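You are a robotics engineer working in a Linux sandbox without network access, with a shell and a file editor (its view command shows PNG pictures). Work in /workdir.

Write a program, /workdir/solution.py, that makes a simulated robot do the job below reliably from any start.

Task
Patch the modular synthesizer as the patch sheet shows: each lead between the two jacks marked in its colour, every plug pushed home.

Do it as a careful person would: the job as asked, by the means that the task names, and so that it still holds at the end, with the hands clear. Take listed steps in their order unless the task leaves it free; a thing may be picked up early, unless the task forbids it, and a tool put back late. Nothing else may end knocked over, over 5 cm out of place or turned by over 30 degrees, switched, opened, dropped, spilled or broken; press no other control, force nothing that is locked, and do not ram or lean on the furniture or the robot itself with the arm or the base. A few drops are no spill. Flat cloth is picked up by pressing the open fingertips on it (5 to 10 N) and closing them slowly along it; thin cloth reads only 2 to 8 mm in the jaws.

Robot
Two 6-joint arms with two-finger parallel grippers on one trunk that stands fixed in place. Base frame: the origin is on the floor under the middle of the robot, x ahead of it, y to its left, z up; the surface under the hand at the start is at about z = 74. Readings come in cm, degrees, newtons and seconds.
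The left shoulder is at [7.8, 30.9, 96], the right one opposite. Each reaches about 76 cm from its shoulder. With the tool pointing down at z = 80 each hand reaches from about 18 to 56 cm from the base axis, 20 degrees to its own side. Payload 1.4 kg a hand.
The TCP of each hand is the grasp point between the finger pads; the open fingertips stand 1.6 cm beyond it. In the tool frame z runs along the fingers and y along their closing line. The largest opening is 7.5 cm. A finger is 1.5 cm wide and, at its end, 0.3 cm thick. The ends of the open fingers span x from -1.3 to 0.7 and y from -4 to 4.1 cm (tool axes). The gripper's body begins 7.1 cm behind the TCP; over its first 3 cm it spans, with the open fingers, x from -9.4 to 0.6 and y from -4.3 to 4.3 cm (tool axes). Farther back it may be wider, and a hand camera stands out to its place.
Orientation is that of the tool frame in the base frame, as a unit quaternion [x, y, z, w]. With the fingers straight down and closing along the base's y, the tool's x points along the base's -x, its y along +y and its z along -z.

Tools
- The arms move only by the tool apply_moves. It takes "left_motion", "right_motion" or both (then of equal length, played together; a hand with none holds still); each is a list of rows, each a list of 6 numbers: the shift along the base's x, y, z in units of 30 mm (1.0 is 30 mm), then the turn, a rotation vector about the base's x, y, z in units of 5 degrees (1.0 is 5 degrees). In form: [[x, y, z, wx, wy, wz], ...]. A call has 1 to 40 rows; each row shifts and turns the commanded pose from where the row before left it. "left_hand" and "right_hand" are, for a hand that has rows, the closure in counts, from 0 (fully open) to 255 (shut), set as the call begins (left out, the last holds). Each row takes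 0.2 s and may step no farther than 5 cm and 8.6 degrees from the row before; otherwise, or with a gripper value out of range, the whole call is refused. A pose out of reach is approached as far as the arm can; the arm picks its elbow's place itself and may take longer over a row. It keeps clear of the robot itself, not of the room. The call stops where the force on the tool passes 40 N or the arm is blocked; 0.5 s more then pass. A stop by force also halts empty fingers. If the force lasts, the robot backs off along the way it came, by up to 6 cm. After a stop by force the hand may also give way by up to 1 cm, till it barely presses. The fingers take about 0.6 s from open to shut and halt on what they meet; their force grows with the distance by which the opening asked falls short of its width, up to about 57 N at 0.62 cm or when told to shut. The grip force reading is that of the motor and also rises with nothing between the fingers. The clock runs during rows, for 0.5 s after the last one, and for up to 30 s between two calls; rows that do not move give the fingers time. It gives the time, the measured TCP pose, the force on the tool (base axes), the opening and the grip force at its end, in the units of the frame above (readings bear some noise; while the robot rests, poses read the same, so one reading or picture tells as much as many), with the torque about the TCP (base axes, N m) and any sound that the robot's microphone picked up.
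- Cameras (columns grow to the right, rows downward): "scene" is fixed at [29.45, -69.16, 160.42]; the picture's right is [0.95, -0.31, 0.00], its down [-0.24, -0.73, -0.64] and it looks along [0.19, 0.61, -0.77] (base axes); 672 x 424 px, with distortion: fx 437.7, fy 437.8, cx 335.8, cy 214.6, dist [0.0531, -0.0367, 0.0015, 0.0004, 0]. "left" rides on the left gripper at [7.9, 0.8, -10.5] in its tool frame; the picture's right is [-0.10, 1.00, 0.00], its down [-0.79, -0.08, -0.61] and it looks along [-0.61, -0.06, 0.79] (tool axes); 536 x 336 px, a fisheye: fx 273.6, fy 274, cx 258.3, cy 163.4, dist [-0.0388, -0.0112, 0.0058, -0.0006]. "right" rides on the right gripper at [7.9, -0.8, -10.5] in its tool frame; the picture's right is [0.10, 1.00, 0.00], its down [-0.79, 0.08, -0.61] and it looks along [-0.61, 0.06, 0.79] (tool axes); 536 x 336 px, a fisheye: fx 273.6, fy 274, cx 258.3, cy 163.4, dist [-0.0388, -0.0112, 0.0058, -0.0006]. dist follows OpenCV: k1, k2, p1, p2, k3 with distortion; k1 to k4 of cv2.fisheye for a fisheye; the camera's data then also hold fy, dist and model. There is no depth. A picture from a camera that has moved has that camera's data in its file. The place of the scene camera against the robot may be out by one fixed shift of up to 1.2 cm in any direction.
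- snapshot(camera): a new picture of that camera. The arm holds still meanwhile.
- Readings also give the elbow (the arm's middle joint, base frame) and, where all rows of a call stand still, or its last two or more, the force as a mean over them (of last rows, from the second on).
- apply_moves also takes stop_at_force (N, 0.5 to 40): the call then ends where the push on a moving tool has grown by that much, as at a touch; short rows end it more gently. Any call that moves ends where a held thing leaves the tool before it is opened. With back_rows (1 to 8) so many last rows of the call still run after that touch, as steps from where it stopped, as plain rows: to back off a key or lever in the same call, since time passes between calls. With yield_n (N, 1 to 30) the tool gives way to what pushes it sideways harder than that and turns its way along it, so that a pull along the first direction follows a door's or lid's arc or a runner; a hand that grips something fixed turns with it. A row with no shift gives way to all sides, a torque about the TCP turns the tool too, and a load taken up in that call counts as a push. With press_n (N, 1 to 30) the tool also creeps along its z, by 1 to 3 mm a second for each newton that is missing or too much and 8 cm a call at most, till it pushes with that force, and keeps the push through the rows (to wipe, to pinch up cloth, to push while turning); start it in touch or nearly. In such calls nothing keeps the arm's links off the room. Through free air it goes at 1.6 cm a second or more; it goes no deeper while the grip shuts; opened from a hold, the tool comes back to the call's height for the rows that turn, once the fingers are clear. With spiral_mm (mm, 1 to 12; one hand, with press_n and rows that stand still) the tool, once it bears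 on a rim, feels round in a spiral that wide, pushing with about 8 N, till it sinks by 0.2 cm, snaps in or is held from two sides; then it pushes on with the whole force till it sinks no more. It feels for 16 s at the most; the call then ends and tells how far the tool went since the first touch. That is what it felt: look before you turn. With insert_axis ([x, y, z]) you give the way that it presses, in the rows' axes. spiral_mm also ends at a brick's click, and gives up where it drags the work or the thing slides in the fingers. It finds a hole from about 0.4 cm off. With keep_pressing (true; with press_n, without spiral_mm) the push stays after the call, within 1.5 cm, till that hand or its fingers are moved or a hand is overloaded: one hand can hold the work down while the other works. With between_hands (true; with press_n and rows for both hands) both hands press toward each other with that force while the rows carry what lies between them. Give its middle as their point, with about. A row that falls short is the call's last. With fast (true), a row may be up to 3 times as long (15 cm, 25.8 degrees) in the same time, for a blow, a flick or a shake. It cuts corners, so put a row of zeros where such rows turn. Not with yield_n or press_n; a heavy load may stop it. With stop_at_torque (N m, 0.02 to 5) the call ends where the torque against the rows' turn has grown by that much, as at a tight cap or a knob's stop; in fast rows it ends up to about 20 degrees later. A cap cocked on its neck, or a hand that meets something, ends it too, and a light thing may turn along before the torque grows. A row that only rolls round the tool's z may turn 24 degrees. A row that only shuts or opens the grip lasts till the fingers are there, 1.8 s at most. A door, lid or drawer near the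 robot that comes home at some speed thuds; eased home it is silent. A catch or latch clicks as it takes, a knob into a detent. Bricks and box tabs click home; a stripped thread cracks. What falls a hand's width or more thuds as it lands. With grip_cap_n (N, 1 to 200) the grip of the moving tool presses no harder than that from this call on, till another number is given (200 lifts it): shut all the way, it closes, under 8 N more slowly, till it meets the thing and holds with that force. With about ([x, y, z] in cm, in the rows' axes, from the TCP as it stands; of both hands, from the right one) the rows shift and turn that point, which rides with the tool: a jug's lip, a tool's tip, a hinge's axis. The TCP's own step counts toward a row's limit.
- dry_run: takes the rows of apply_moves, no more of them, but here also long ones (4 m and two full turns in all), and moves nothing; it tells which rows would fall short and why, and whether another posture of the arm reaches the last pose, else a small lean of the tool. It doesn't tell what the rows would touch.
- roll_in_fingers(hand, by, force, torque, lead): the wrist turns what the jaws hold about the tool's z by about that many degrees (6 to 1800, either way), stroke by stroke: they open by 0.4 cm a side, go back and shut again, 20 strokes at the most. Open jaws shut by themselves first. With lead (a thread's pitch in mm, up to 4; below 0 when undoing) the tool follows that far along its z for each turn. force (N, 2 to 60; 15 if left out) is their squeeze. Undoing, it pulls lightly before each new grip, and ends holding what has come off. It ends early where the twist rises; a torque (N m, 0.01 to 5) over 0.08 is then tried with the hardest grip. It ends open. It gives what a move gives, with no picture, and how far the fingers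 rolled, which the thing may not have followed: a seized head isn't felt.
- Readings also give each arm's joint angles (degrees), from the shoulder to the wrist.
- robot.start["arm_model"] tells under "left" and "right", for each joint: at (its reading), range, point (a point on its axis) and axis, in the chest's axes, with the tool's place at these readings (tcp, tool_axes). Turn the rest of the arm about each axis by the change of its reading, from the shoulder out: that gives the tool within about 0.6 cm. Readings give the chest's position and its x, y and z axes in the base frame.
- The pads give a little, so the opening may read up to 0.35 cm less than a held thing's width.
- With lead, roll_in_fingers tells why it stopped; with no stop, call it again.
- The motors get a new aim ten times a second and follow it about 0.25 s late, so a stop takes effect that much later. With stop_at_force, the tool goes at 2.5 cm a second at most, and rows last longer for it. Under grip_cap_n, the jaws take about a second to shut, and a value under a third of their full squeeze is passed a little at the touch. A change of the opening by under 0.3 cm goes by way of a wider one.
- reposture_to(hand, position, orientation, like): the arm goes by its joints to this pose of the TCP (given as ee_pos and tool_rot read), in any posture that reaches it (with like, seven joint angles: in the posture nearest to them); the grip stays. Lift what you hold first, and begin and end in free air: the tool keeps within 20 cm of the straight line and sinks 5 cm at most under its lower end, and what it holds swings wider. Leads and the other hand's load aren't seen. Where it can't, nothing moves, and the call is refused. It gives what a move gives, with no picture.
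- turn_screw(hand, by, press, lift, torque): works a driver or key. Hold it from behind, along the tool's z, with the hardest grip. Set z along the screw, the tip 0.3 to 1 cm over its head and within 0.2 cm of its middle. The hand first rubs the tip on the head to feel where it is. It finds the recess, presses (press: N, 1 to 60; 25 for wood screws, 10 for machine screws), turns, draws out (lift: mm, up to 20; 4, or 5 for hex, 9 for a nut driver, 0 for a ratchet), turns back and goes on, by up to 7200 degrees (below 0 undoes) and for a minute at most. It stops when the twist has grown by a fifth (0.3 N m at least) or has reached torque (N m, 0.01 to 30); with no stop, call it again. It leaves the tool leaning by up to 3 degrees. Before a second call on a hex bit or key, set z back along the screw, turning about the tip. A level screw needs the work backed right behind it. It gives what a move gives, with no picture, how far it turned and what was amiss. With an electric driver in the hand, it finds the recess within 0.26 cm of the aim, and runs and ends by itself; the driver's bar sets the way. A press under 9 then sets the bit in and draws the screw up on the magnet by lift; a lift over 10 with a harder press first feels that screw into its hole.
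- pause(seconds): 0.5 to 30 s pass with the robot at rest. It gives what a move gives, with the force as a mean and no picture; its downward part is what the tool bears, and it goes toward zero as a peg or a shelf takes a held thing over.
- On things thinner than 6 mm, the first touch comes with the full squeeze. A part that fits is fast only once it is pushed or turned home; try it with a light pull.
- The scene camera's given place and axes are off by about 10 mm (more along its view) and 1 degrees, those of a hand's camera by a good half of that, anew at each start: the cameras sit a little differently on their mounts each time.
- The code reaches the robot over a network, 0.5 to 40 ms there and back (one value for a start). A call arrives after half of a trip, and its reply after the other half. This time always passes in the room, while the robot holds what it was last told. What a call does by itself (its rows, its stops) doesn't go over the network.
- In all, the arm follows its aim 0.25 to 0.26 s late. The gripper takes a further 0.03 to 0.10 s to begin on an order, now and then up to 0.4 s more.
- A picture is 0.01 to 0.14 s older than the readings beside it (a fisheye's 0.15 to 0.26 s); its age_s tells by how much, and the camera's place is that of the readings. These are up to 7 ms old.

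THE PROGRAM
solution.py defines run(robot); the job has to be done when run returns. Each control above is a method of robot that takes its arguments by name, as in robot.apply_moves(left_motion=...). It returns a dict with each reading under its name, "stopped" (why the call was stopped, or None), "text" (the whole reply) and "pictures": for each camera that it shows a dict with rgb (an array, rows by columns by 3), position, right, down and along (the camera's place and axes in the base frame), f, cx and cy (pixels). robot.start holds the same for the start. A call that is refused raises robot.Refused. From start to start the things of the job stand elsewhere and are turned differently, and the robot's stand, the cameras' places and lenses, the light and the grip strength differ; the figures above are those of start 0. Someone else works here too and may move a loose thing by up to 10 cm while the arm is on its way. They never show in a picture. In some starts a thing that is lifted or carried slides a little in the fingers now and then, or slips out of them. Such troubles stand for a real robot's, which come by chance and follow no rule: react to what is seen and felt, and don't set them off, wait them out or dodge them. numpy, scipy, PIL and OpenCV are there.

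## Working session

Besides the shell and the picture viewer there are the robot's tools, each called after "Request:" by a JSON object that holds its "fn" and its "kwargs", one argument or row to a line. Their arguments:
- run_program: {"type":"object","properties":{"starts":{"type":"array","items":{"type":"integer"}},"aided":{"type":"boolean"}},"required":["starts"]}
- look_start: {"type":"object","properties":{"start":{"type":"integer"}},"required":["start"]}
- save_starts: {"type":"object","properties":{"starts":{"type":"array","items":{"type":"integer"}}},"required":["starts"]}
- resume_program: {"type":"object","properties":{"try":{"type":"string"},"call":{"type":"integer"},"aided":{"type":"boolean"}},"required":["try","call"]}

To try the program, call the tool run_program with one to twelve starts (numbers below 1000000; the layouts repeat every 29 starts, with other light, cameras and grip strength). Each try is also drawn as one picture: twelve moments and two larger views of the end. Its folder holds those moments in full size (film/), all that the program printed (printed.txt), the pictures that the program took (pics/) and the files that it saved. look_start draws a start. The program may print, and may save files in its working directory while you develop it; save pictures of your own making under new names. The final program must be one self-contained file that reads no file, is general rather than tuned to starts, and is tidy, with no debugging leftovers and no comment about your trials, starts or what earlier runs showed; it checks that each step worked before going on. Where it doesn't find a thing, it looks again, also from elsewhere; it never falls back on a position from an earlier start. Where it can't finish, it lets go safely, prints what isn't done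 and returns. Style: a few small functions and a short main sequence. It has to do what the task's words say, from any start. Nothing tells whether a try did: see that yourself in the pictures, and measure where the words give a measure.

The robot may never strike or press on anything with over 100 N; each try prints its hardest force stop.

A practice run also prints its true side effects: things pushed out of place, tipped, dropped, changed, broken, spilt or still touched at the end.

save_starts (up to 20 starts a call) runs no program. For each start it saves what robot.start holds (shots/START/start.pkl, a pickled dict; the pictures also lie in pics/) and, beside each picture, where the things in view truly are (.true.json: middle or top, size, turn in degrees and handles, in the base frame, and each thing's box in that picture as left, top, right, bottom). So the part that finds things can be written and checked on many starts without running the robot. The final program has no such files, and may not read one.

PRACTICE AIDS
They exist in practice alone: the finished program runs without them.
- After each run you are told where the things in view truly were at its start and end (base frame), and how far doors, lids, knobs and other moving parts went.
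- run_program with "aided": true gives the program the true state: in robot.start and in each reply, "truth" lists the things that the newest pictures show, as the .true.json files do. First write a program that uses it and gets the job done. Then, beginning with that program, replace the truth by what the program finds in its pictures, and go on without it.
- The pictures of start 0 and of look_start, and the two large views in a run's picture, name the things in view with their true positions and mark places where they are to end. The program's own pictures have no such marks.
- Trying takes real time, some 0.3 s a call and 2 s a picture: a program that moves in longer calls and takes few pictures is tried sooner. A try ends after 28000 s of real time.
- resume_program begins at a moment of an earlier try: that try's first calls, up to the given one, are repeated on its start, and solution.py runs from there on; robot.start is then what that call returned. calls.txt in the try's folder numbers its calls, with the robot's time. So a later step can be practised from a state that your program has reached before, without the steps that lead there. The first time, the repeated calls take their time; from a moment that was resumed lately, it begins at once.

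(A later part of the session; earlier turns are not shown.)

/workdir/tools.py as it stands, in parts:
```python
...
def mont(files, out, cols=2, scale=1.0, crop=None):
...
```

```bash
cd /workdir; ls; cat build.py; cat src/dbg.py
```

```text
__pycache__
a1.py
a10.py
a11.py
a2.py
a3.py
a4.py
a5.py
a6.py
a7.py
a8.py
a9.py
build.py
core.py
dev.py
lib.py
pics
runs
shots
solution.py
src
start0
t1.py
tmp
tools.py
import glob,sys
src=''.join(open(f).read() for f in sorted(glob.glob('/workdir/src/[0-9]*.py')))
mode=sys.argv[1] if len(sys.argv)>1 else 'dev'
open('/workdir/core.py','w').write(src+open('/workdir/src/dbg.py').read())
if mode=='final': open('/workdir/solution.py','w').write(''.join(l for l in src.splitlines(True) if not l.rstrip().endswith('#DBG')).rstrip()+'\n')
elif mode=='dev': open('/workdir/solution.py','w').write(src+open('/workdir/src/dbg.py').read())
else: open('/workdir/solution.py','w').write(src+open(mode).read()+open('/workdir/src/dbg.py').read())


# ---- development logging
import pickle as _pk, time as _tm
_LOG = []; _OUT = [None]; _N = [0]
def dbg(*a, **keep):
    f = lambda x: np.array2string(np.asarray(x), precision=2, suppress_small=True, max_line_width=200) if isinstance(x, np.ndarray) else ('%.2f' % x if isinstance(x, (float, np.floating)) else str(x))
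    print('[%d]' % _N[0], *map(f, a), file=_OUT[0], flush=True)
    if keep:
        _LOG.append((a[0], _N[0], {k: (dict(pose=v.pose, pic=getattr(v, 'pic', None)) if isinstance(v, View) else v) for k, v in keep.items()}))
_vi = View.__init__
def _vinit(self, picture, pose):
    _vi(self, picture, pose); self.pic = picture
View.__init__ = _vinit
class _Rec:
    def __init__(s, r): s._r = r; s.start = r.start; s.Refused = r.Refused
    def __getattr__(s, k):
        def call(**kw):
            _N[0] += 1
            r = getattr(s._r, k)(**kw)
            extra = [l for l in r['text'].split('\n') if not l.startswith(('left_', 'right_', 'clock', 'chest', 'left joints', 'right joints', 'taken'))]
            if extra or r.get('stopped'): dbg('  !!', k, r.get('stopped'), extra)
            if r.get('truth'): _LOG.append(('truth', _N[0], r['truth']))
            return r
        return call
if 'run' in globals():
    _run = run
    def run(robot):
        _OUT[0] = open('dbg.txt', 'w'); t = _tm.time()
        try: _run(_Rec(robot))
        finally:
            print('real time %.0f s, cpu %.0f s' % (_tm.time() - t, _tm.process_time())); _pk.dump(_LOG, open('log.pkl', 'wb'))
```

```bash
cd /workdir; cat src/1_geometry.py; cat src/2_vision.py
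```

```text
"""Patch a modular synthesizer as its patch sheet shows. Lengths are in cm, angles in degrees.

Poses are 4 x 4 frames. A board (the panel or the sheet) has x along its rows of jacks, y up its
slope and z out of its face. A plug has its origin in the middle of the barrel's rear face, x toward
the tip and z toward the hand.
"""
import cv2
import numpy as np
from numpy.linalg import inv, norm
from scipy.ndimage import map_coordinates
from scipy.optimize import least_squares
from scipy.spatial.transform import Rotation

# The instrument
JACKS = np.array([((column - 5.5) * 2.9, y, 0) for y, columns in
                  ((0, (0, 2, 3, 4, 6, 7, 10, 11)), (4.6, (0, 1, 2, 5, 6, 8, 9, 11))) for column in columns])
KNOBS = np.array([((module - 2.5) * 5.8, 11.9, 0) for module in range(6)])
SCREWS = np.array([(x + side, y, 0) for x in KNOBS[:, 0] for side in (-2, 2) for y in (-2, 16.8)])
LABELS = np.vstack([JACKS + (0, 1.7, 0), KNOBS + (0, -2.9, 0), KNOBS + (-1, 3.5, 0), KNOBS + (1, 3.5, 0)])
PANEL_SLOPE, PANEL_HEIGHT, KNOB_HEIGHT = 35, 80.0, 1.6
SHEET_SLOPE, SHEET_HEIGHT, SHEET_SCALE = 60, 83.5, np.array([1.12, 0.97, 1])
TABLE, MAT = 74.0, 74.9

# The leads: a plug's radius, and how far its boot, coloured barrel, collar and tip reach along it
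RADIUS, BOOT, BARREL, COLLAR, TIP = 0.7, -1.2, 3.2, 3.6, 6.6
HUES = {"red": (3, 11), "orange": (26, 11), "yellow": (54, 13),
        "green": (122, 32), "blue": (221, 22), "purple": (288, 28)}

# The arms: the friction of each joint, as the angle by which it trails its aim
DRAG = np.array([0.3, 1.3, 1.3, 0.85, 0.6, 0.7])


class Trouble(Exception):
    """A step did not work."""


# ---------------------------------------------------------------- frames

def frame(rotation, origin=(0, 0, 0)):
    pose = np.eye(4)
    pose[:3, :3], pose[:3, 3] = rotation, origin
    return pose


def shift(x, y, z):
    return frame(np.eye(3), (x, y, z))


def turn(x, y, z):
    """The frame turned by a rotation vector."""
    return frame(cv2.Rodrigues(np.radians([x, y, z]))[0])


def rotation_vector(pose):
    return Rotation.from_matrix(pose[:3, :3]).as_rotvec(degrees=True)


def apply(pose, points):
    return np.asarray(points, float) @ pose[:3, :3].T + pose[:3, 3]


def tool_at(point, pitch, yaw=0):
    """The tool at a point, its fingers leaning forward from straight down by the pitch."""
    return shift(*point) @ turn(0, 0, yaw) @ turn(0, 180 - pitch, 0)


def board_at(point, slope, yaw):
    return shift(*point) @ turn(0, 0, yaw - 90) @ turn(slope, 0, 0)


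def heading(direction):
    return np.degrees(np.arctan2(direction[1], direction[0]))


def ramp(value, start, end):
    return np.clip((value - start) / (end - start), 0, 1)


# ---------------------------------------------------------------- pictures

class View:
    """A picture from a hand's fisheye camera, with the camera's pose."""

    def __init__(self, picture, pose):
        self.rgb = np.asarray(picture["rgb"], np.float32)
        self.pose, self.eye = pose, pose[:3, 3]
        self.focal = np.array([picture["f"], picture["fy"]])
        self.centre = np.array([picture["cx"], picture["cy"]])
        self.lens = np.r_[np.asarray(picture["dist"])[::-1], 1]

    def project(self, points):
        local = (points - self.eye) @ self.pose[:3, :3]
        off = np.hypot(local[..., 0], local[..., 1]) + 1e-9
        angle = np.arctan2(off, local[..., 2])
        scale = angle * np.polyval(self.lens, angle ** 2) / off
        return local[..., :2] * scale[..., None] * self.focal + self.centre

    def rays(self, pixels):
        flat = (np.asarray(pixels, float) - self.centre) / self.focal
        angle = off = norm(flat, axis=-1, keepdims=True) + 1e-9
        for _ in range(8):
            angle = off / np.polyval(self.lens, angle ** 2)
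        return np.concatenate([flat / off * np.sin(angle), np.cos(angle)], -1) @ self.pose[:3, :3].T

    def rectify(self, board, step, margin=0):
        """The picture redrawn on the plane of a board."""
        pixels = self.project(apply(board, board_grid(step, margin))).astype(np.float32)
        return cv2.remap(self.rgb, pixels, None, cv2.INTER_CUBIC)

    def tint(self, colour):
        """How surely (0 to 1) each pixel has a lead's colour. Wood is as warm as some, but paler."""
        hue, saturation, value = cv2.split(cv2.cvtColor(self.rgb, cv2.COLOR_RGB2HSV))
        middle, width = HUES[colour]
        off = np.abs((hue - middle + 180) % 360 - 180)
        least = np.interp(hue, [0, 12, 27, 60, 80, 330, 360], [0.5, 0.55, 0.68, 0.4, 0.27, 0.27, 0.5])
        return (ramp(off, width + 2, width - 2) * ramp(saturation, least - 0.04, least + 0.04)
                * ramp(saturation * value, 12, 24)).astype(np.float32)


def sample(image, pixels):
    if image.ndim == 3:
        return np.stack([sample(channel, pixels) for channel in cv2.split(image)], -1)
    return map_coordinates(image, [pixels[..., 1], pixels[..., 0]], order=1)


def peak_offset(before, at, after):
    return np.clip(0.5 * (before - after) / np.minimum(before - 2 * at + after, -1e-9), -1, 1)


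def find_edges(image, pixels, normals, reach):
    """The steepest fall (in a colour picture: change) along each normal, and its size."""
    steps = np.arange(-reach - 0.75, reach + 0.8, 0.25)
    profile = sample(image, pixels[:, None] + steps[:, None] * normals[:, None])
    fall = profile[:, :-6] - profile[:, 6:]
    fall = cv2.GaussianBlur(norm(fall, axis=-1) if image.ndim == 3 else fall, (0, 1), 2)
    best = np.clip(fall.argmax(1), 1, fall.shape[1] - 2)
    before, at, after = (fall[np.arange(len(best)), best + k] for k in (-1, 0, 1))
    found = steps[best + 3] + 0.25 * peak_offset(before, at, after)
    return pixels + found[:, None] * normals, np.where((at >= before) & (at >= after), at, 0)


def normals_of(tangents):
    return np.c_[tangents[:, 1], -tangents[:, 0]] / norm(tangents, axis=1, keepdims=True)


def adjust(pose, misfit, scale):
    """The pose near the given one that makes the misfit least, heedless of outliers."""
    def moved(change):
        return pose @ shift(*change[:3]) @ turn(*change[3:])
    fit = least_squares(lambda change: misfit(moved(change)), np.zeros(6), loss="cauchy", f_scale=scale,
                        x_scale=[1, 1, 1, 5, 5, 5], xtol=1e-4, ftol=1e-4, max_nfev=40)
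    return moved(fit.x), fit.fun


def deviation(pose, expected, spread):
    """How far a pose is from the expected one, in units of the spread of its three shifts and turns."""
    between = inv(expected) @ pose
    return np.r_[between[:3, 3], rotation_vector(between)] / spread


# ---------------------------------------------------------------- the camera on the hand

def finger_outline():
    """Points on the outline of the open fingers, and the outline's direction at them (tool axes)."""
    z = np.linspace(-3.5, 1.3, 16)
    back = np.c_[np.full(16, 0.7), 3.75 + np.interp(z, [-4, -2, 0, 1.6], [1.97, 1.09, 0.52, 0.29]), z]
    end = np.linspace((0.7, 3.97, 1.6), (0.7, 3.82, 1.6), 5)
    sole = np.linspace((0.45, 3.75, 1.6), (0, 3.75, 1.6), 4)
    z = np.linspace(1.3, -2, 14)
    front = np.c_[np.interp(z, [-2, 0, 1.6], [-3, -1.8, -0.41]), np.full(14, 3.75), z]
    parts = [(part * (1, side, 1), side) for side in (-1, 1) for part in (back, end, sole, front)]
    return (np.vstack([part for part, _ in parts]),
            np.vstack([-side * np.gradient(part, axis=0) for part, side in parts]))


def fit_mount(pictures, nominal):
    """The camera's true pose on the hand, from the open fingers in its pictures; None if unclear."""
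    view = View(pictures[0], nominal)
    darkness = 255 - np.max([np.mean(picture["rgb"], axis=2) for picture in pictures], axis=0).astype(np.float32)
    points, along = finger_outline()
    normals = normals_of(view.project(points + 0.01 * along) - view.project(points))
    shifts = np.mgrid[-1.5:1.6:0.15, -1.5:1.6:0.15, -1.5:1.6:0.15].reshape(3, -1).T
    pixels, soft = view.project(points + shifts[:, None]), cv2.GaussianBlur(darkness, (0, 0), 1)
    contrast = sample(soft, pixels - 1.5 * normals) - sample(soft, pixels + 1.5 * normals)
    hand = shift(*shifts[np.sqrt(np.maximum(contrast, 0)).sum(1).argmax()])
    for reach in (4, 2.5, 2):
        edges, contrast = find_edges(darkness, view.project(apply(hand, points)), normals, reach)
        weight = ramp(contrast, 2, 10)
        hand, misfit = adjust(hand, lambda pose: np.r_[
            weight * ((view.project(apply(pose, points)) - edges) * normals).sum(1),
            rotation_vector(pose) / 0.5], 0.5)
    good = (weight > 0.9) & (np.abs(misfit[:-3]) < 0.8)
    dbg("mount", hand[:3, 3], rotation_vector(hand), good.reshape(2, -1).mean(1))  #DBG
    return inv(hand) @ nominal if good.reshape(2, -1).mean(1).min() > 0.7 else None


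# ---------------------------------------------------------------- the panel and the sheet

def board_grid(step, margin=0):
    x, y = np.meshgrid(np.arange(-21 - margin, 21.001 + margin, step), np.arange(-4 - margin, 19.001 + margin, step))
    return np.stack([x, y, 0 * x], -1)


def drawing(discs):
    """The look of a board on which discs are drawn, given as (places, radius, brightness)."""
    image = np.zeros(board_grid(0.05).shape[:2], np.float32)
    for places, radius, brightness in discs:
        for x, y, _ in places:
            cv2.circle(image, (round((x + 21) * 320), round((y + 4) * 320)), round(radius * 320), brightness, -1, shift=4)
    return cv2.GaussianBlur(image, (0, 0), 1.8)


def match_marks(view, board, look, marks, step, reach):
    """For each mark (x, y, half size), how well its look matches at each shift within the reach."""
    image = view.rectify(board, step, reach).min(2)
    look = cv2.GaussianBlur(look, (0, 0), step * 6)[::round(step / 0.05), ::round(step / 0.05)]
    scores = []
    for x, y, half in marks:
        left, top, size = round((x + 21 - half) / step), round((y + 4 - half) / step), round(2 * half / step) + 1
        wide = size + 2 * round(reach / step)
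        scores.append(cv2.matchTemplate(image[top:top + wide, left:left + wide],
                                        look[top:top + size, left:left + size], cv2.TM_CCOEFF_NORMED))
    return np.array(scores)


def fit_board(view, board, look, marks):
    """Refine a board's pose, up to 3 cm off, by its marks. Gives the pose and how many marks fit."""
    scores = np.maximum(match_marks(view, board, look, marks, 0.1, 3) - 0.5, 0)
    votes = cv2.GaussianBlur(sum(cv2.dilate(score, np.ones((7, 7))) for score in scores), (0, 0), 2)
    y, x = np.unravel_index(votes.argmax(), votes.shape)
    board = board @ shift(x * 0.1 - 3, y * 0.1 - 3, 0)
    for step, reach, scale in ((0.1, 1, 3), (0.1, 0.5, 1), (0.05, 0.25, 0.3)):
        points, seen = [], []
        for (u, v, _), score in zip(marks, match_marks(view, board, look, marks, step, reach)):
            y, x = np.unravel_index(score.argmax(), score.shape)
            if score[y, x] > 0.7 and 0 < min(x, y) and max(x, y) < len(score) - 1:
                points.append((u, v, 0))
                seen.append((u + (x + peak_offset(*score[y, x - 1:x + 2])) * step - reach,
                             v + (y + peak_offset(*score[y - 1:y + 2, x])) * step - reach, 0))
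        if len(points) < 8:
            return board, 0
        pixels = view.project(apply(board, seen))
        board, misfit = adjust(board, lambda pose: (view.project(apply(pose, points)) - pixels).ravel(), scale)
    return board, int((norm(misfit.reshape(-1, 2), axis=1) < 0.7).sum())


def search_board(view, slope, height, look, marks):
    """Find a board that stands anywhere on the table by its marks. Gives the pose and how many fit."""
    points, spots = marks * (1, 1, 0), np.zeros(view.rgb.shape[:2], np.float32)
    x, y, half = marks[0]
    mark = look[round((y + 4 - half) * 20):round((y + 4 + half) * 20), round((x + 21 - half) * 20):round((x + 21 + half) * 20)]
    for size in (11, 13, 17, 21, 27):
        padded = np.pad(view.rgb.min(2), size // 2, mode="edge")
        pattern = cv2.resize(mark, (size, size), interpolation=cv2.INTER_AREA)
        spots = np.maximum(spots, cv2.matchTemplate(padded, pattern, cv2.TM_CCOEFF_NORMED))
    spots = cv2.GaussianBlur(cv2.dilate(ramp(spots, 0.55, 0.8), np.ones((5, 5))), (0, 0), 2)
    places = np.mgrid[20:90:0.8, -50:60:0.8, height:height + 1].reshape(3, -1).T
    guesses = []
    for yaw in range(-32, 33, 4):
        offsets = apply(board_at((0, 0, 0), slope, yaw), points[:len(JACKS)])
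        score = sample(spots, view.project(places[:, None] + offsets)).sum(1)
        guesses.append((score.max(), yaw, places[score.argmax()]))
    guesses.sort(key=lambda guess: -guess[0])
    return max((fit_board(view, board_at(place, slope, yaw), look, marks) for _, yaw, place in guesses[:4]),
               key=lambda fit: fit[1])


def marks_of(*groups):
    return np.vstack([np.c_[places[:, :2].round(1), np.full(len(places), half)] for places, half in groups])
```

```bash
cd /workdir; cat lib.py; cat dev.py; cat tools.py; cat t1.py; ls runs; ls runs/007_start0 runs/007_start0/*
```

```text
import numpy as np, cv2, pickle, json
from scipy.spatial.transform import Rotation as Rot
DOWN = np.diag([-1.0, 1.0, -1.0])
def orient(pitch, yaw=0.0, roll=0.0):
    return Rot.from_euler('ZYX', [yaw, -pitch, roll], degrees=True).as_matrix() @ DOWN
class Cam:
    def __init__(s, d):
        s.d=d; s.rgb=d.get('rgb'); s.p=np.array(d['position'],float)
        R=np.array([d['right'],d['down'],d['along']],float).T
        u,_,vt=np.linalg.svd(R); s.R=u@vt
        s.K=np.array([[d['f'],0,d['cx']],[0,d['fy'],d['cy']],[0,0,1.]]); s.k=np.array(d['dist'],float); s.fish=d['model']=='fisheye'
    def pix(s,X):
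        X=np.asarray(X,float); x,y,z=X[...,0],X[...,1],X[...,2]
        if s.fish:
            r=np.hypot(x,y)+1e-12; t=np.arctan2(r,z); t2=t*t
            g=t*(1+t2*(s.k[0]+t2*(s.k[1]+t2*(s.k[2]+t2*s.k[3]))))/r
            u,v=x*g,y*g
        else:
            x,y=x/z,y/z; r2=x*x+y*y; g=1+r2*(s.k[0]+r2*(s.k[1]+r2*s.k[4]))
            u=x*g+2*s.k[2]*x*y+s.k[3]*(r2+2*x*x); v=y*g+s.k[2]*(r2+2*y*y)+2*s.k[3]*x*y
        return np.stack([s.K[0,0]*u+s.K[0,2],s.K[1,1]*v+s.K[1,2]],-1)
    def project(s,P): return s.pix((np.asarray(P,float)-s.p)@s.R)
    def ray_c(s,uv):
        uv=np.asarray(uv,float); sh=uv.shape[:-1]; q=uv.reshape(-1,1,2)
        if s.fish:
            m=(q[:,0]-s.K[:2,2])/np.diag(s.K)[:2]; r=np.linalg.norm(m,axis=1)+1e-12; t=r.copy()
            for _ in range(12):
                t2=t*t; t=r/(1+t2*(s.k[0]+t2*(s.k[1]+t2*(s.k[2]+t2*s.k[3]))))
            d=np.c_[m/r[:,None]*np.sin(t)[:,None],np.cos(t)]
        else:
            n=cv2.undistortPoints(q,s.K,s.k)[:,0]; d=np.c_[n,np.ones(len(n))]; d/=np.linalg.norm(d,axis=1)[:,None]
        return d.reshape(sh+(3,))
    def ray(s,uv): return s.ray_c(uv)@s.R.T
    def on_z(s,uv,z):
        d=s.ray(uv); return s.p+d*((z-s.p[2])/d[...,2])[...,None]
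def load(png):
    d=json.load(open(png[:-4]+'.json')); d['rgb']=cv2.imread(png)[:,:,::-1].copy(); return Cam(d)
class Kin:
    def __init__(s,m,chest=(0,0,96.)):
        k=[0,1,3,4,5,6]
        s.at=np.array(m['at'])[k]; s.lim=np.array(m['range'])[k]; s.pt=np.array(m['point'])[k]+chest; s.ax=np.array(m['axis'])[k]
        s.ax/=np.linalg.norm(s.ax,axis=1)[:,None]
        s.p0=np.array(m['tcp'])+chest; u,_,vt=np.linalg.svd(np.array(m['tool_axes']).T); s.R0=u@vt
    def fk(s,q,full=False):
        R=np.eye(3); t=np.zeros(3); A=[];P=[]
        for a,p,d in zip(s.ax,s.pt,np.radians(q-s.at)):
            A.append(R@a); P.append(R@p+t)
            Q=cv2.Rodrigues(a*d)[0]; t=R@(p-Q@p)+t; R=R@Q
        p=R@s.p0+t
        return (p,R@s.R0,np.array(A),np.array(P)) if full else (p,R@s.R0)
    def ik(s,p,R,q=None,n=40):
        q=np.array([0,30,70,40,90,0.]) if q is None else np.array(q,float)
        for _ in range(n):
            x,Q,A,P=s.fk(q,True)
            e=np.r_[p-x,20*cv2.Rodrigues(R@Q.T)[0].ravel()]
            if e@e<1e-4: break
            J=np.r_[np.cross(A,x-P).T,20*A.T]
            dq=np.degrees(np.linalg.solve(J.T@J+1.0*np.eye(6),J.T@e)); dq*=min(1,25/np.abs(dq).max())
            q=np.clip(q+dq,s.lim[:,0],s.lim[:,1])
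        return q,np.linalg.norm(e)
import numpy as np, time, os, pickle
from lib import *
class Arm:
    verbose=True
    def __init__(s, robot, side):
        s.robot, s.side = robot, side; s.log=[]; s.kin=Kin(robot.start['arm_model'][side])
        s.take(robot.start); s.cp, s.cR = s.p.copy(), s.R.copy()
    def take(s, r):
        s.r = r
        s.p = np.array(r[s.side + '_ee_pos']); s.R = Rot.from_quat(r[s.side + '_tool_rot']).as_matrix()
        s.q=np.array(r[s.side+'_joint angles'])[[0,1,3,4,5,6]]; s.w=r[s.side+'_width']
    def go(s, p=None, R=None, hand=None, n=None, rest=2, **kw):
        p=s.cp if p is None else p; R=s.cR if R is None else R
        d = np.array(p) - s.cp; w = Rot.from_matrix(R @ s.cR.T).as_rotvec(degrees=True)
        n = n or int(max(1, np.ceil(np.linalg.norm(d) / 3), np.ceil(np.linalg.norm(w) / 6)))
        rows = [list(d / n / 3) + list(w / n / 5)] * n + [[0.]*6]*rest
        q=s.q
        for k in range(1,n+1):
            q,e=s.kin.ik(s.cp+d*k/n,Rot.from_rotvec(w*k/n,degrees=True).as_matrix()@s.cR,q)
            if e>.1 or (np.minimum(q-s.kin.lim[:,0],s.kin.lim[:,1]-q)<1).any(): print('UNREACHABLE',p,q); return None
        if hand is not None: kw[s.side+'_hand']=hand
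        t = time.time()
        r = s.robot.apply_moves(**{s.side + '_motion': rows}, **kw)
        s.take(r); s.cp, s.cR = np.array(p, float), R
        if s.verbose: print('go', s.side, n, 'dt', round(time.time() - t, 1), 'p',s.p,'err', np.round(s.p - s.cp, 2), np.round(Rot.from_matrix(s.R @ R.T).as_rotvec(degrees=True), 1), r['stopped'], 'F',r[s.side + '_wrist_force'], 'w',s.w, r[s.side+'_gripper_force'], r['clock'])
        extra=[l for l in r['text'].split('\n') if not l.startswith(('left_','right_','clock','chest','left joints','right joints'))]
        if extra: print('   ',extra, [k for k in r if not k.startswith(('left','right','clock','chest'))])
        return r
    def snap(s,c=None):
        r=s.robot.snapshot(camera=c or s.side)
        s.log.append(dict(cam=r['pictures'][c or s.side],p=s.p,R=s.R,q=s.q,w=s.w,cp=s.cp,cR=s.cR,F=np.r_[s.r[s.side+'_wrist_force'],s.r[s.side+'_moment']],truth=r.get('truth'),side=s.side,name=c or s.side))
        return Cam(r['pictures'][c or s.side])
import cv2, numpy as np, sys, glob
def mont(files, out, cols=2, scale=1.0, crop=None):
    ims=[cv2.imread(f) if isinstance(f,str) else f for f in files]
    if crop: ims=[i[crop[1]:crop[3],crop[0]:crop[2]] for i in ims]
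    ims=[cv2.resize(i,None,fx=scale,fy=scale,interpolation=cv2.INTER_CUBIC if scale>1 else cv2.INTER_AREA) if scale!=1 else i for i in ims]
    h=max(i.shape[0] for i in ims); w=max(i.shape[1] for i in ims)
    rows=-(-len(ims)//cols); M=np.zeros((rows*h,cols*w,3),np.uint8)
    for k,i in enumerate(ims):
        i=i.copy()
        if isinstance(files[k],str): cv2.putText(i,files[k].split('/')[-1][:-4],(3,14),0,0.5,(0,255,255),1)
        M[k//cols*h:k//cols*h+i.shape[0],k%cols*w:k%cols*w+i.shape[1]]=i
    cv2.imwrite(out,M)
from core import *
import pickle,time
def nominal(l):
    c=l['cam']; return inv(frame(l['R'],l['p']))@frame(np.array([c['right'],c['down'],c['along']]).T,c['position'])
def ang(T): R=T[:3,:3]; return np.degrees([np.arctan2(R[0,0],-R[1,0]),np.arcsin(R[2,1]),np.arcsin(R[2,0])])
look=drawing([(JACKS,.85,1),(JACKS,.4,-.2),(SCREWS,.22,1)]); marks=marks_of((JACKS,1.1),(SCREWS,.5))
SJ,SK=JACKS*SHEET_SCALE,KNOBS*SHEET_SCALE
sl=drawing([(SJ,.7,-1),(SK,1.3,-1)]); sm=marks_of((SJ,1.2),(SK,1.9))
for i in (0,1,2,3,10,13):
    log=pickle.load(open(f'runs/007_start{i}/log.pkl','rb'))
    M={}
    for side in('left','right'):
        ls=[l for l in log if l['side']==side and l['w']>7]; M[side]=fit_mount([l['cam'] for l in ls],nominal(ls[0]))
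        if M[side] is None: M[side]=nominal(ls[0])
    for k,l in enumerate(log):
        v=View(l['cam'],frame(l['R'],l['p'])@M[l['side']]); t=time.time()
        if k==1: b,n=search_board(v,SHEET_SLOPE,SHEET_HEIGHT,sl,sm)
        else: b,n=search_board(v,PANEL_SLOPE,PANEL_HEIGHT,look,marks)
        dbg(i,k,l['side'],n,b[:3,3],ang(b),time.time()-t)
003_start0
004_start0
005_start0
006_start0
007_start0
007_start1
007_start10
007_start13
007_start2
007_start3
runs/007_start0/calls.txt
runs/007_start0/film.png
runs/007_start0/log.pkl
runs/007_start0/printed.txt
runs/007_start0/solution.py

runs/007_start0:
calls.txt
film
film.png
log.pkl
pics
printed.txt
solution.py

runs/007_start0/film:
00_0s.png
01_0s.png
02_5s.png
03_5s.png
04_5s.png
05_5s.png
06_10s.png
07_10s.png
08_10s.png
09_10s.png
10_13s.png
11_13s.png

runs/007_start0/pics:
000_left.json
000_left.png
000_right.json
000_right.png
000_scene.json
000_scene.png
002_right.json
002_right.png
005_left.json
005_left.png
007_left.json
007_left.png
010_left.json
010_left.png
012_right.json
012_right.png
```

```bash
cd /workdir; python3 -c "
from tools import mont
mont(['runs/007_start0/pics/000_scene.png','runs/007_start0/pics/005_left.png','runs/007_start0/pics/007_left.png','runs/007_start0/pics/010_left.png','runs/007_start0/pics/002_right.png','runs/007_start0/pics/012_right.png'],'tmp/m.png',2)"; ls runs/005_start0/pics; cat runs/005_start0/solution.py; cat shots/0/pics/000_scene.true.json | head -60
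```

```text
000_left.json
000_left.png
000_right.json
000_right.png
000_scene.json
000_scene.png
003_left.json
003_left.png
005_left.json
005_left.png
008_left.json
008_left.png
010_left.json
010_left.png
011_scene.json
011_scene.png
015_left.json
015_left.png
017_left.json
017_left.png
022_right.json
022_right.png
024_right.json
024_right.png
import sys; sys.path.insert(0,'/workdir')
from dev import *
def run(robot):
    L, R = Arm(robot, 'left'), Arm(robot, 'right')
    L.go([42, 36, 90], orient(0))
    L.go([53, 38, 81], orient(-15)); L.snap()
    L.go([54, 30, 80], orient(-20)); L.snap()
    L.go([50, 31.9, 81], orient(45)); L.snap()
    L.go([50, 31.9, 79], orient(45),hand=170); L.snap(); L.snap('scene')
    L.go([45,36,92],orient(20))
    L.go([46,26,93],orient(25,-85)); L.snap()
    L.go([46,26,88],orient(25,-85)); L.snap()
    L.go([42,36,95],orient(20))
    R.go([40,-36,90],orient(0))
    R.go([52,-34,81],orient(-15)); R.snap()
    R.go([48,-31.7,80],orient(45),hand=170); R.snap()
    pickle.dump(L.log+R.log, open('log.pkl', 'wb'))
{"time_s": 0.0, "things": [{"name": "red patch lead", "centre": [36.5, 34.0, 75.2], "corners": [[27.4, 32.3, 75.1], [47.4, 31.9, 75.6], [47.4, 36.1, 75.6], [27.3, 35.7, 75.1]], "top_z": 75.6, "box": [220, 127, 291, 151]}, {"name": "red plug", "centre": [51.1, 36.1, 75.6], "size": [1.4, 1.4, 7.8], "yaw": -90.0, "tilt": 90, "foot_top_z": [74.9, 76.4], "box": [287, 121, 311, 129]}, {"name": "red plug", "centre": [51.1, 31.9, 75.6], "size": [1.4, 1.4, 7.8], "yaw": -90.0, "tilt": 90, "foot_top_z": [74.9, 76.3], "box": [290, 130, 315, 138]}, {"name": "blue patch lead", "centre": [34.8, -25.9, 75.2], "corners": [[25.8, -27.9, 75.1], [45.8, -27.6, 75.6], [45.6, -23.4, 75.6], [25.5, -24.5, 75.1]], "top_z": 75.6, "box": [312, 290, 350, 315]},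 {"name": "blue plug", "centre": [49.3, -23.3, 75.6], "size": [1.4, 1.4, 7.8], "yaw": -88.0, "tilt": 90, "foot_top_z": [74.9, 76.4], "box": [342, 279, 375, 293]}, {"name": "blue plug", "centre": [49.5, -27.5, 75.6], "size": [1.4, 1.4, 7.8], "yaw": -88.0, "tilt": 90, "foot_top_z": [74.9, 76.3], "box": [350, 295, 383, 308]}, {"name": "yellow patch lead", "centre": [36.5, 25.6, 75.2], "corners": [[27.0, 24.3, 75.1], [47.4, 23.5, 75.6], [47.4, 27.7, 75.6], [26.9, 27.0, 75.1]], "top_z": 75.6, "box": [224, 144, 295, 170]}, {"name": "yellow plug", "centre": [51.1, 27.7, 75.6], "size": [1.4, 1.4, 7.8], "yaw": -90.0, "tilt": 90, "foot_top_z": [74.9, 76.4]}, {"name": "green patch lead", "centre": [36.5, 42.4, 75.2], "corners": [[27.3, 40.6, 75.1], [47.4, 40.3, 75.6], [47.4, 44.5, 75.6], [26.9, 43.8, 75.1]], "top_z": 75.6, "box": [215, 111, 285, 134]}, {"name": "green plug", "centre": [51.1, 44.5, 75.6], "size": [1.4, 1.4, 7.8], "yaw": -90.0, "tilt": 90, "foot_top_z": [74.9, 76.3], "box": [281, 106, 305, 113]}, {"name": "green plug", "centre": [51.1, 40.3, 75.6], "size": [1.4, 1.4, 7.8], "yaw": -90.0, "tilt": 90, "foot_top_z": [74.9, 76.4], "box": [284, 114, 308, 121]}, {"name": "purple patch lead", "centre": [35.5, -42.7, 75.2], "corners": [[26.0, -44.4, 75.1], [46.4, -44.4, 75.6], [46.3, -40.2, 75.6], [25.8, -41.7, 75.1]], "top_z": 75.6, "box": [283, 360, 382, 419]}, {"name": "purple plug", "centre": [50.0, -40.0, 75.6], "size": [1.4, 1.4, 7.8], "yaw": -88.0, "tilt": 90, "foot_top_z": [74.9, 76.4], "box": [372, 347, 408, 362]}, {"name": "purple plug", "centre": [50.1, -44.2, 75.6], "size": [1.4, 1.4, 7.8], "yaw": -88.0, "tilt": 90, "foot_top_z": [74.9, 76.3], "box": [381, 366, 418, 383]}, {"name": "orange patch lead", "centre": [35.1, -34.3, 75.2], "corners": [[25.6, -36.0, 75.1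], [46.1, -36.0, 75.6], [45.9, -31.8, 75.6], [25.5, -33.3, 75.1]], "top_z": 75.6}, {"name": "orange plug", "centre": [49.6, -31.7, 75.6], "size": [1.4, 1.4, 7.8], "yaw": -88.0, "tilt": 90, "foot_top_z": [74.9, 76.4], "box": [356, 311, 390, 325]}]}
```

View /workdir/tmp/m.png

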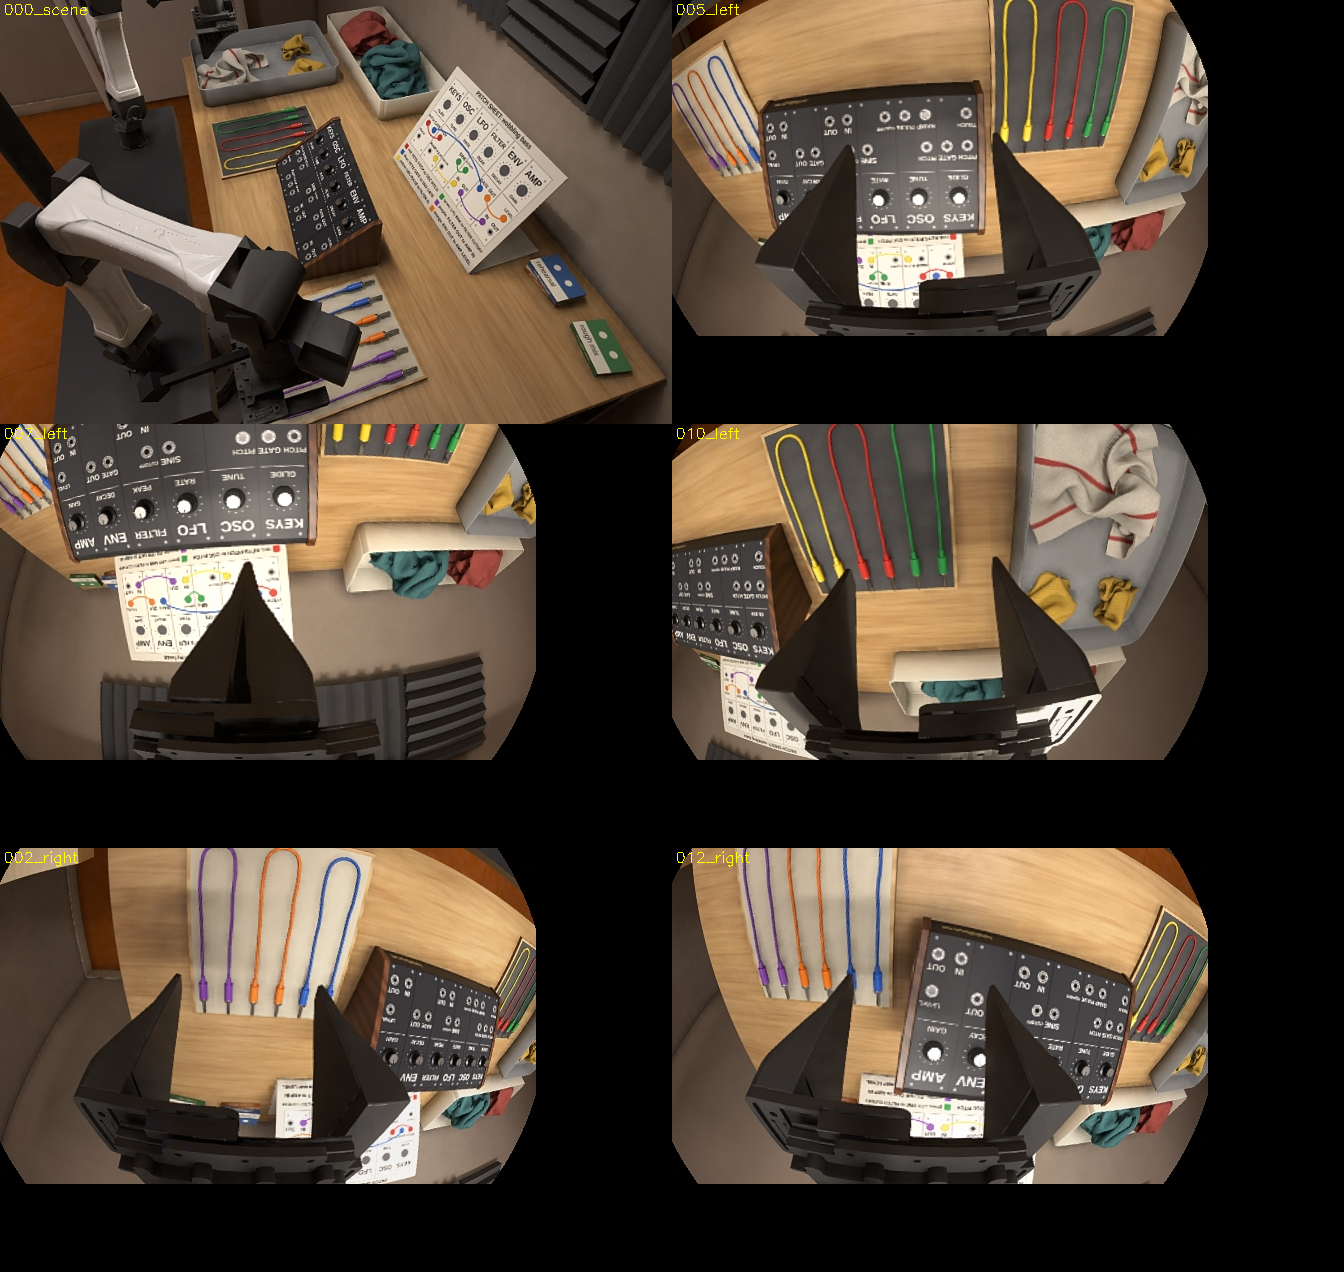

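```bash
cd /workdir; python3 -c "
from tools import mont
mont(['runs/005_start0/pics/%s.png'%n for n in ('003_left','005_left','008_left','010_left','022_right','024_right')],'tmp/m.png',2,1.3)"; cat runs/005_start0/printed.txt | cut -c1-200
```

```text
go left 7 dt 1.9 p [41.28 36.22 90.29] err [-0.72  0.22  0.29] [-0.3  0.9 -0.5] None F [-8.7, -0.7, -2.7] w 7.46 0.1 2.0
go left 5 dt 1.4 p [49.59 37.34 84.09] err [-3.41 -0.66  3.09] [-0.5 -8.3 -0.2] None F [-14.3, -1.2, -1.7] w 7.46 0.0 3.3
    ['left hand out of reach, approached as far as the arm can: row 4 (row 4: joint 4 at its end (1 is at the shoulder); short by 2.6 cm and 3.0 degrees)'] ['stopped', 'text', 'pictures']
go left 3 dt 0.9 p [50.07 35.54 84.23] err [-3.93  5.54  4.23] [ -0.3 -13.7  -0.8] None F [3.1, 0.2, 0.0] w 7.46 0.0 4.0
    ['left hand out of reach, approached as far as the arm can: row 1 (row 1: joint 4 at its end (1 is at the shoulder); short by 0.9 cm and 1.0 degrees)'] ['stopped', 'text', 'pictures']
go left 11 dt 2.6 p [43.53 37.25 83.23] err [-6.47  5.35  2.23] [-0.5 -5.1  0.8] None F [5.0, 0.3, -3.3] w 7.46 0.0 6.8
go left 1 dt 1.2 p [44.91 37.47 83.43] err [-5.09  5.57  4.43] [  0.5 -10.5   0.2] None F [0.0, -1.2, 4.0] w 2.45 0.1 8.1
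go left 5 dt 1.5 p [41.46 41.57 95.89] err [-3.54  5.57  3.89] [  0.3 -14.    0.3] None F [-0.7, -0.9, -1.7] w 2.45 0.1 9.7
go left 15 dt 3.1 p [40.8  32.03 97.02] err [-5.2   6.03  4.02] [-9.2 -1.1  2.4] None F [-7.2, -2.1, -3.5] w 2.45 0.1 13.2
go left 2 dt 1.0 p [40.47 31.83 92.75] err [-5.53  5.83  4.75] [-9.7 -0.2  0.9] None F [-1.0, 0.9, 1.1] w 2.45 0.0 14.1
go left 15 dt 3.3 p [37.02 41.07 98.55] err [-4.98  5.07  3.55] [-0.8 -9.4 -2.6] None F [4.3, 0.4, 2.1] w 2.45 0.0 17.7
go right 9 dt 2.2 p [ 39.29 -36.03  90.16] err [-0.71 -0.03  0.16] [0.1 0.8 1. ] None F [-6.6, 1.3, -1.5] w 7.51 0.2 20.0
go right 6 dt 2.4 p [ 50.97 -34.88  83.11] err [-1.03 -0.88  2.11] [  0.1 -10.6   0.2] None F [-15.0, 0.5, -3.8] w 7.51 0.0 21.6
    ['right hand out of reach, approached as far as the arm can: row 5 (row 5: joint 4 at its end (1 is at the shoulder); short by 1.7 cm and 2.0 degrees)'] ['stopped', 'text', 'pictures']
go right 11 dt 2.5 p [ 43.17 -32.5   80.81] err [-4.83 -0.8   0.81] [-0.5  1.  -0.5] None F [4.7, -1.8, -3.9] w 2.52 0.1 24.3
```

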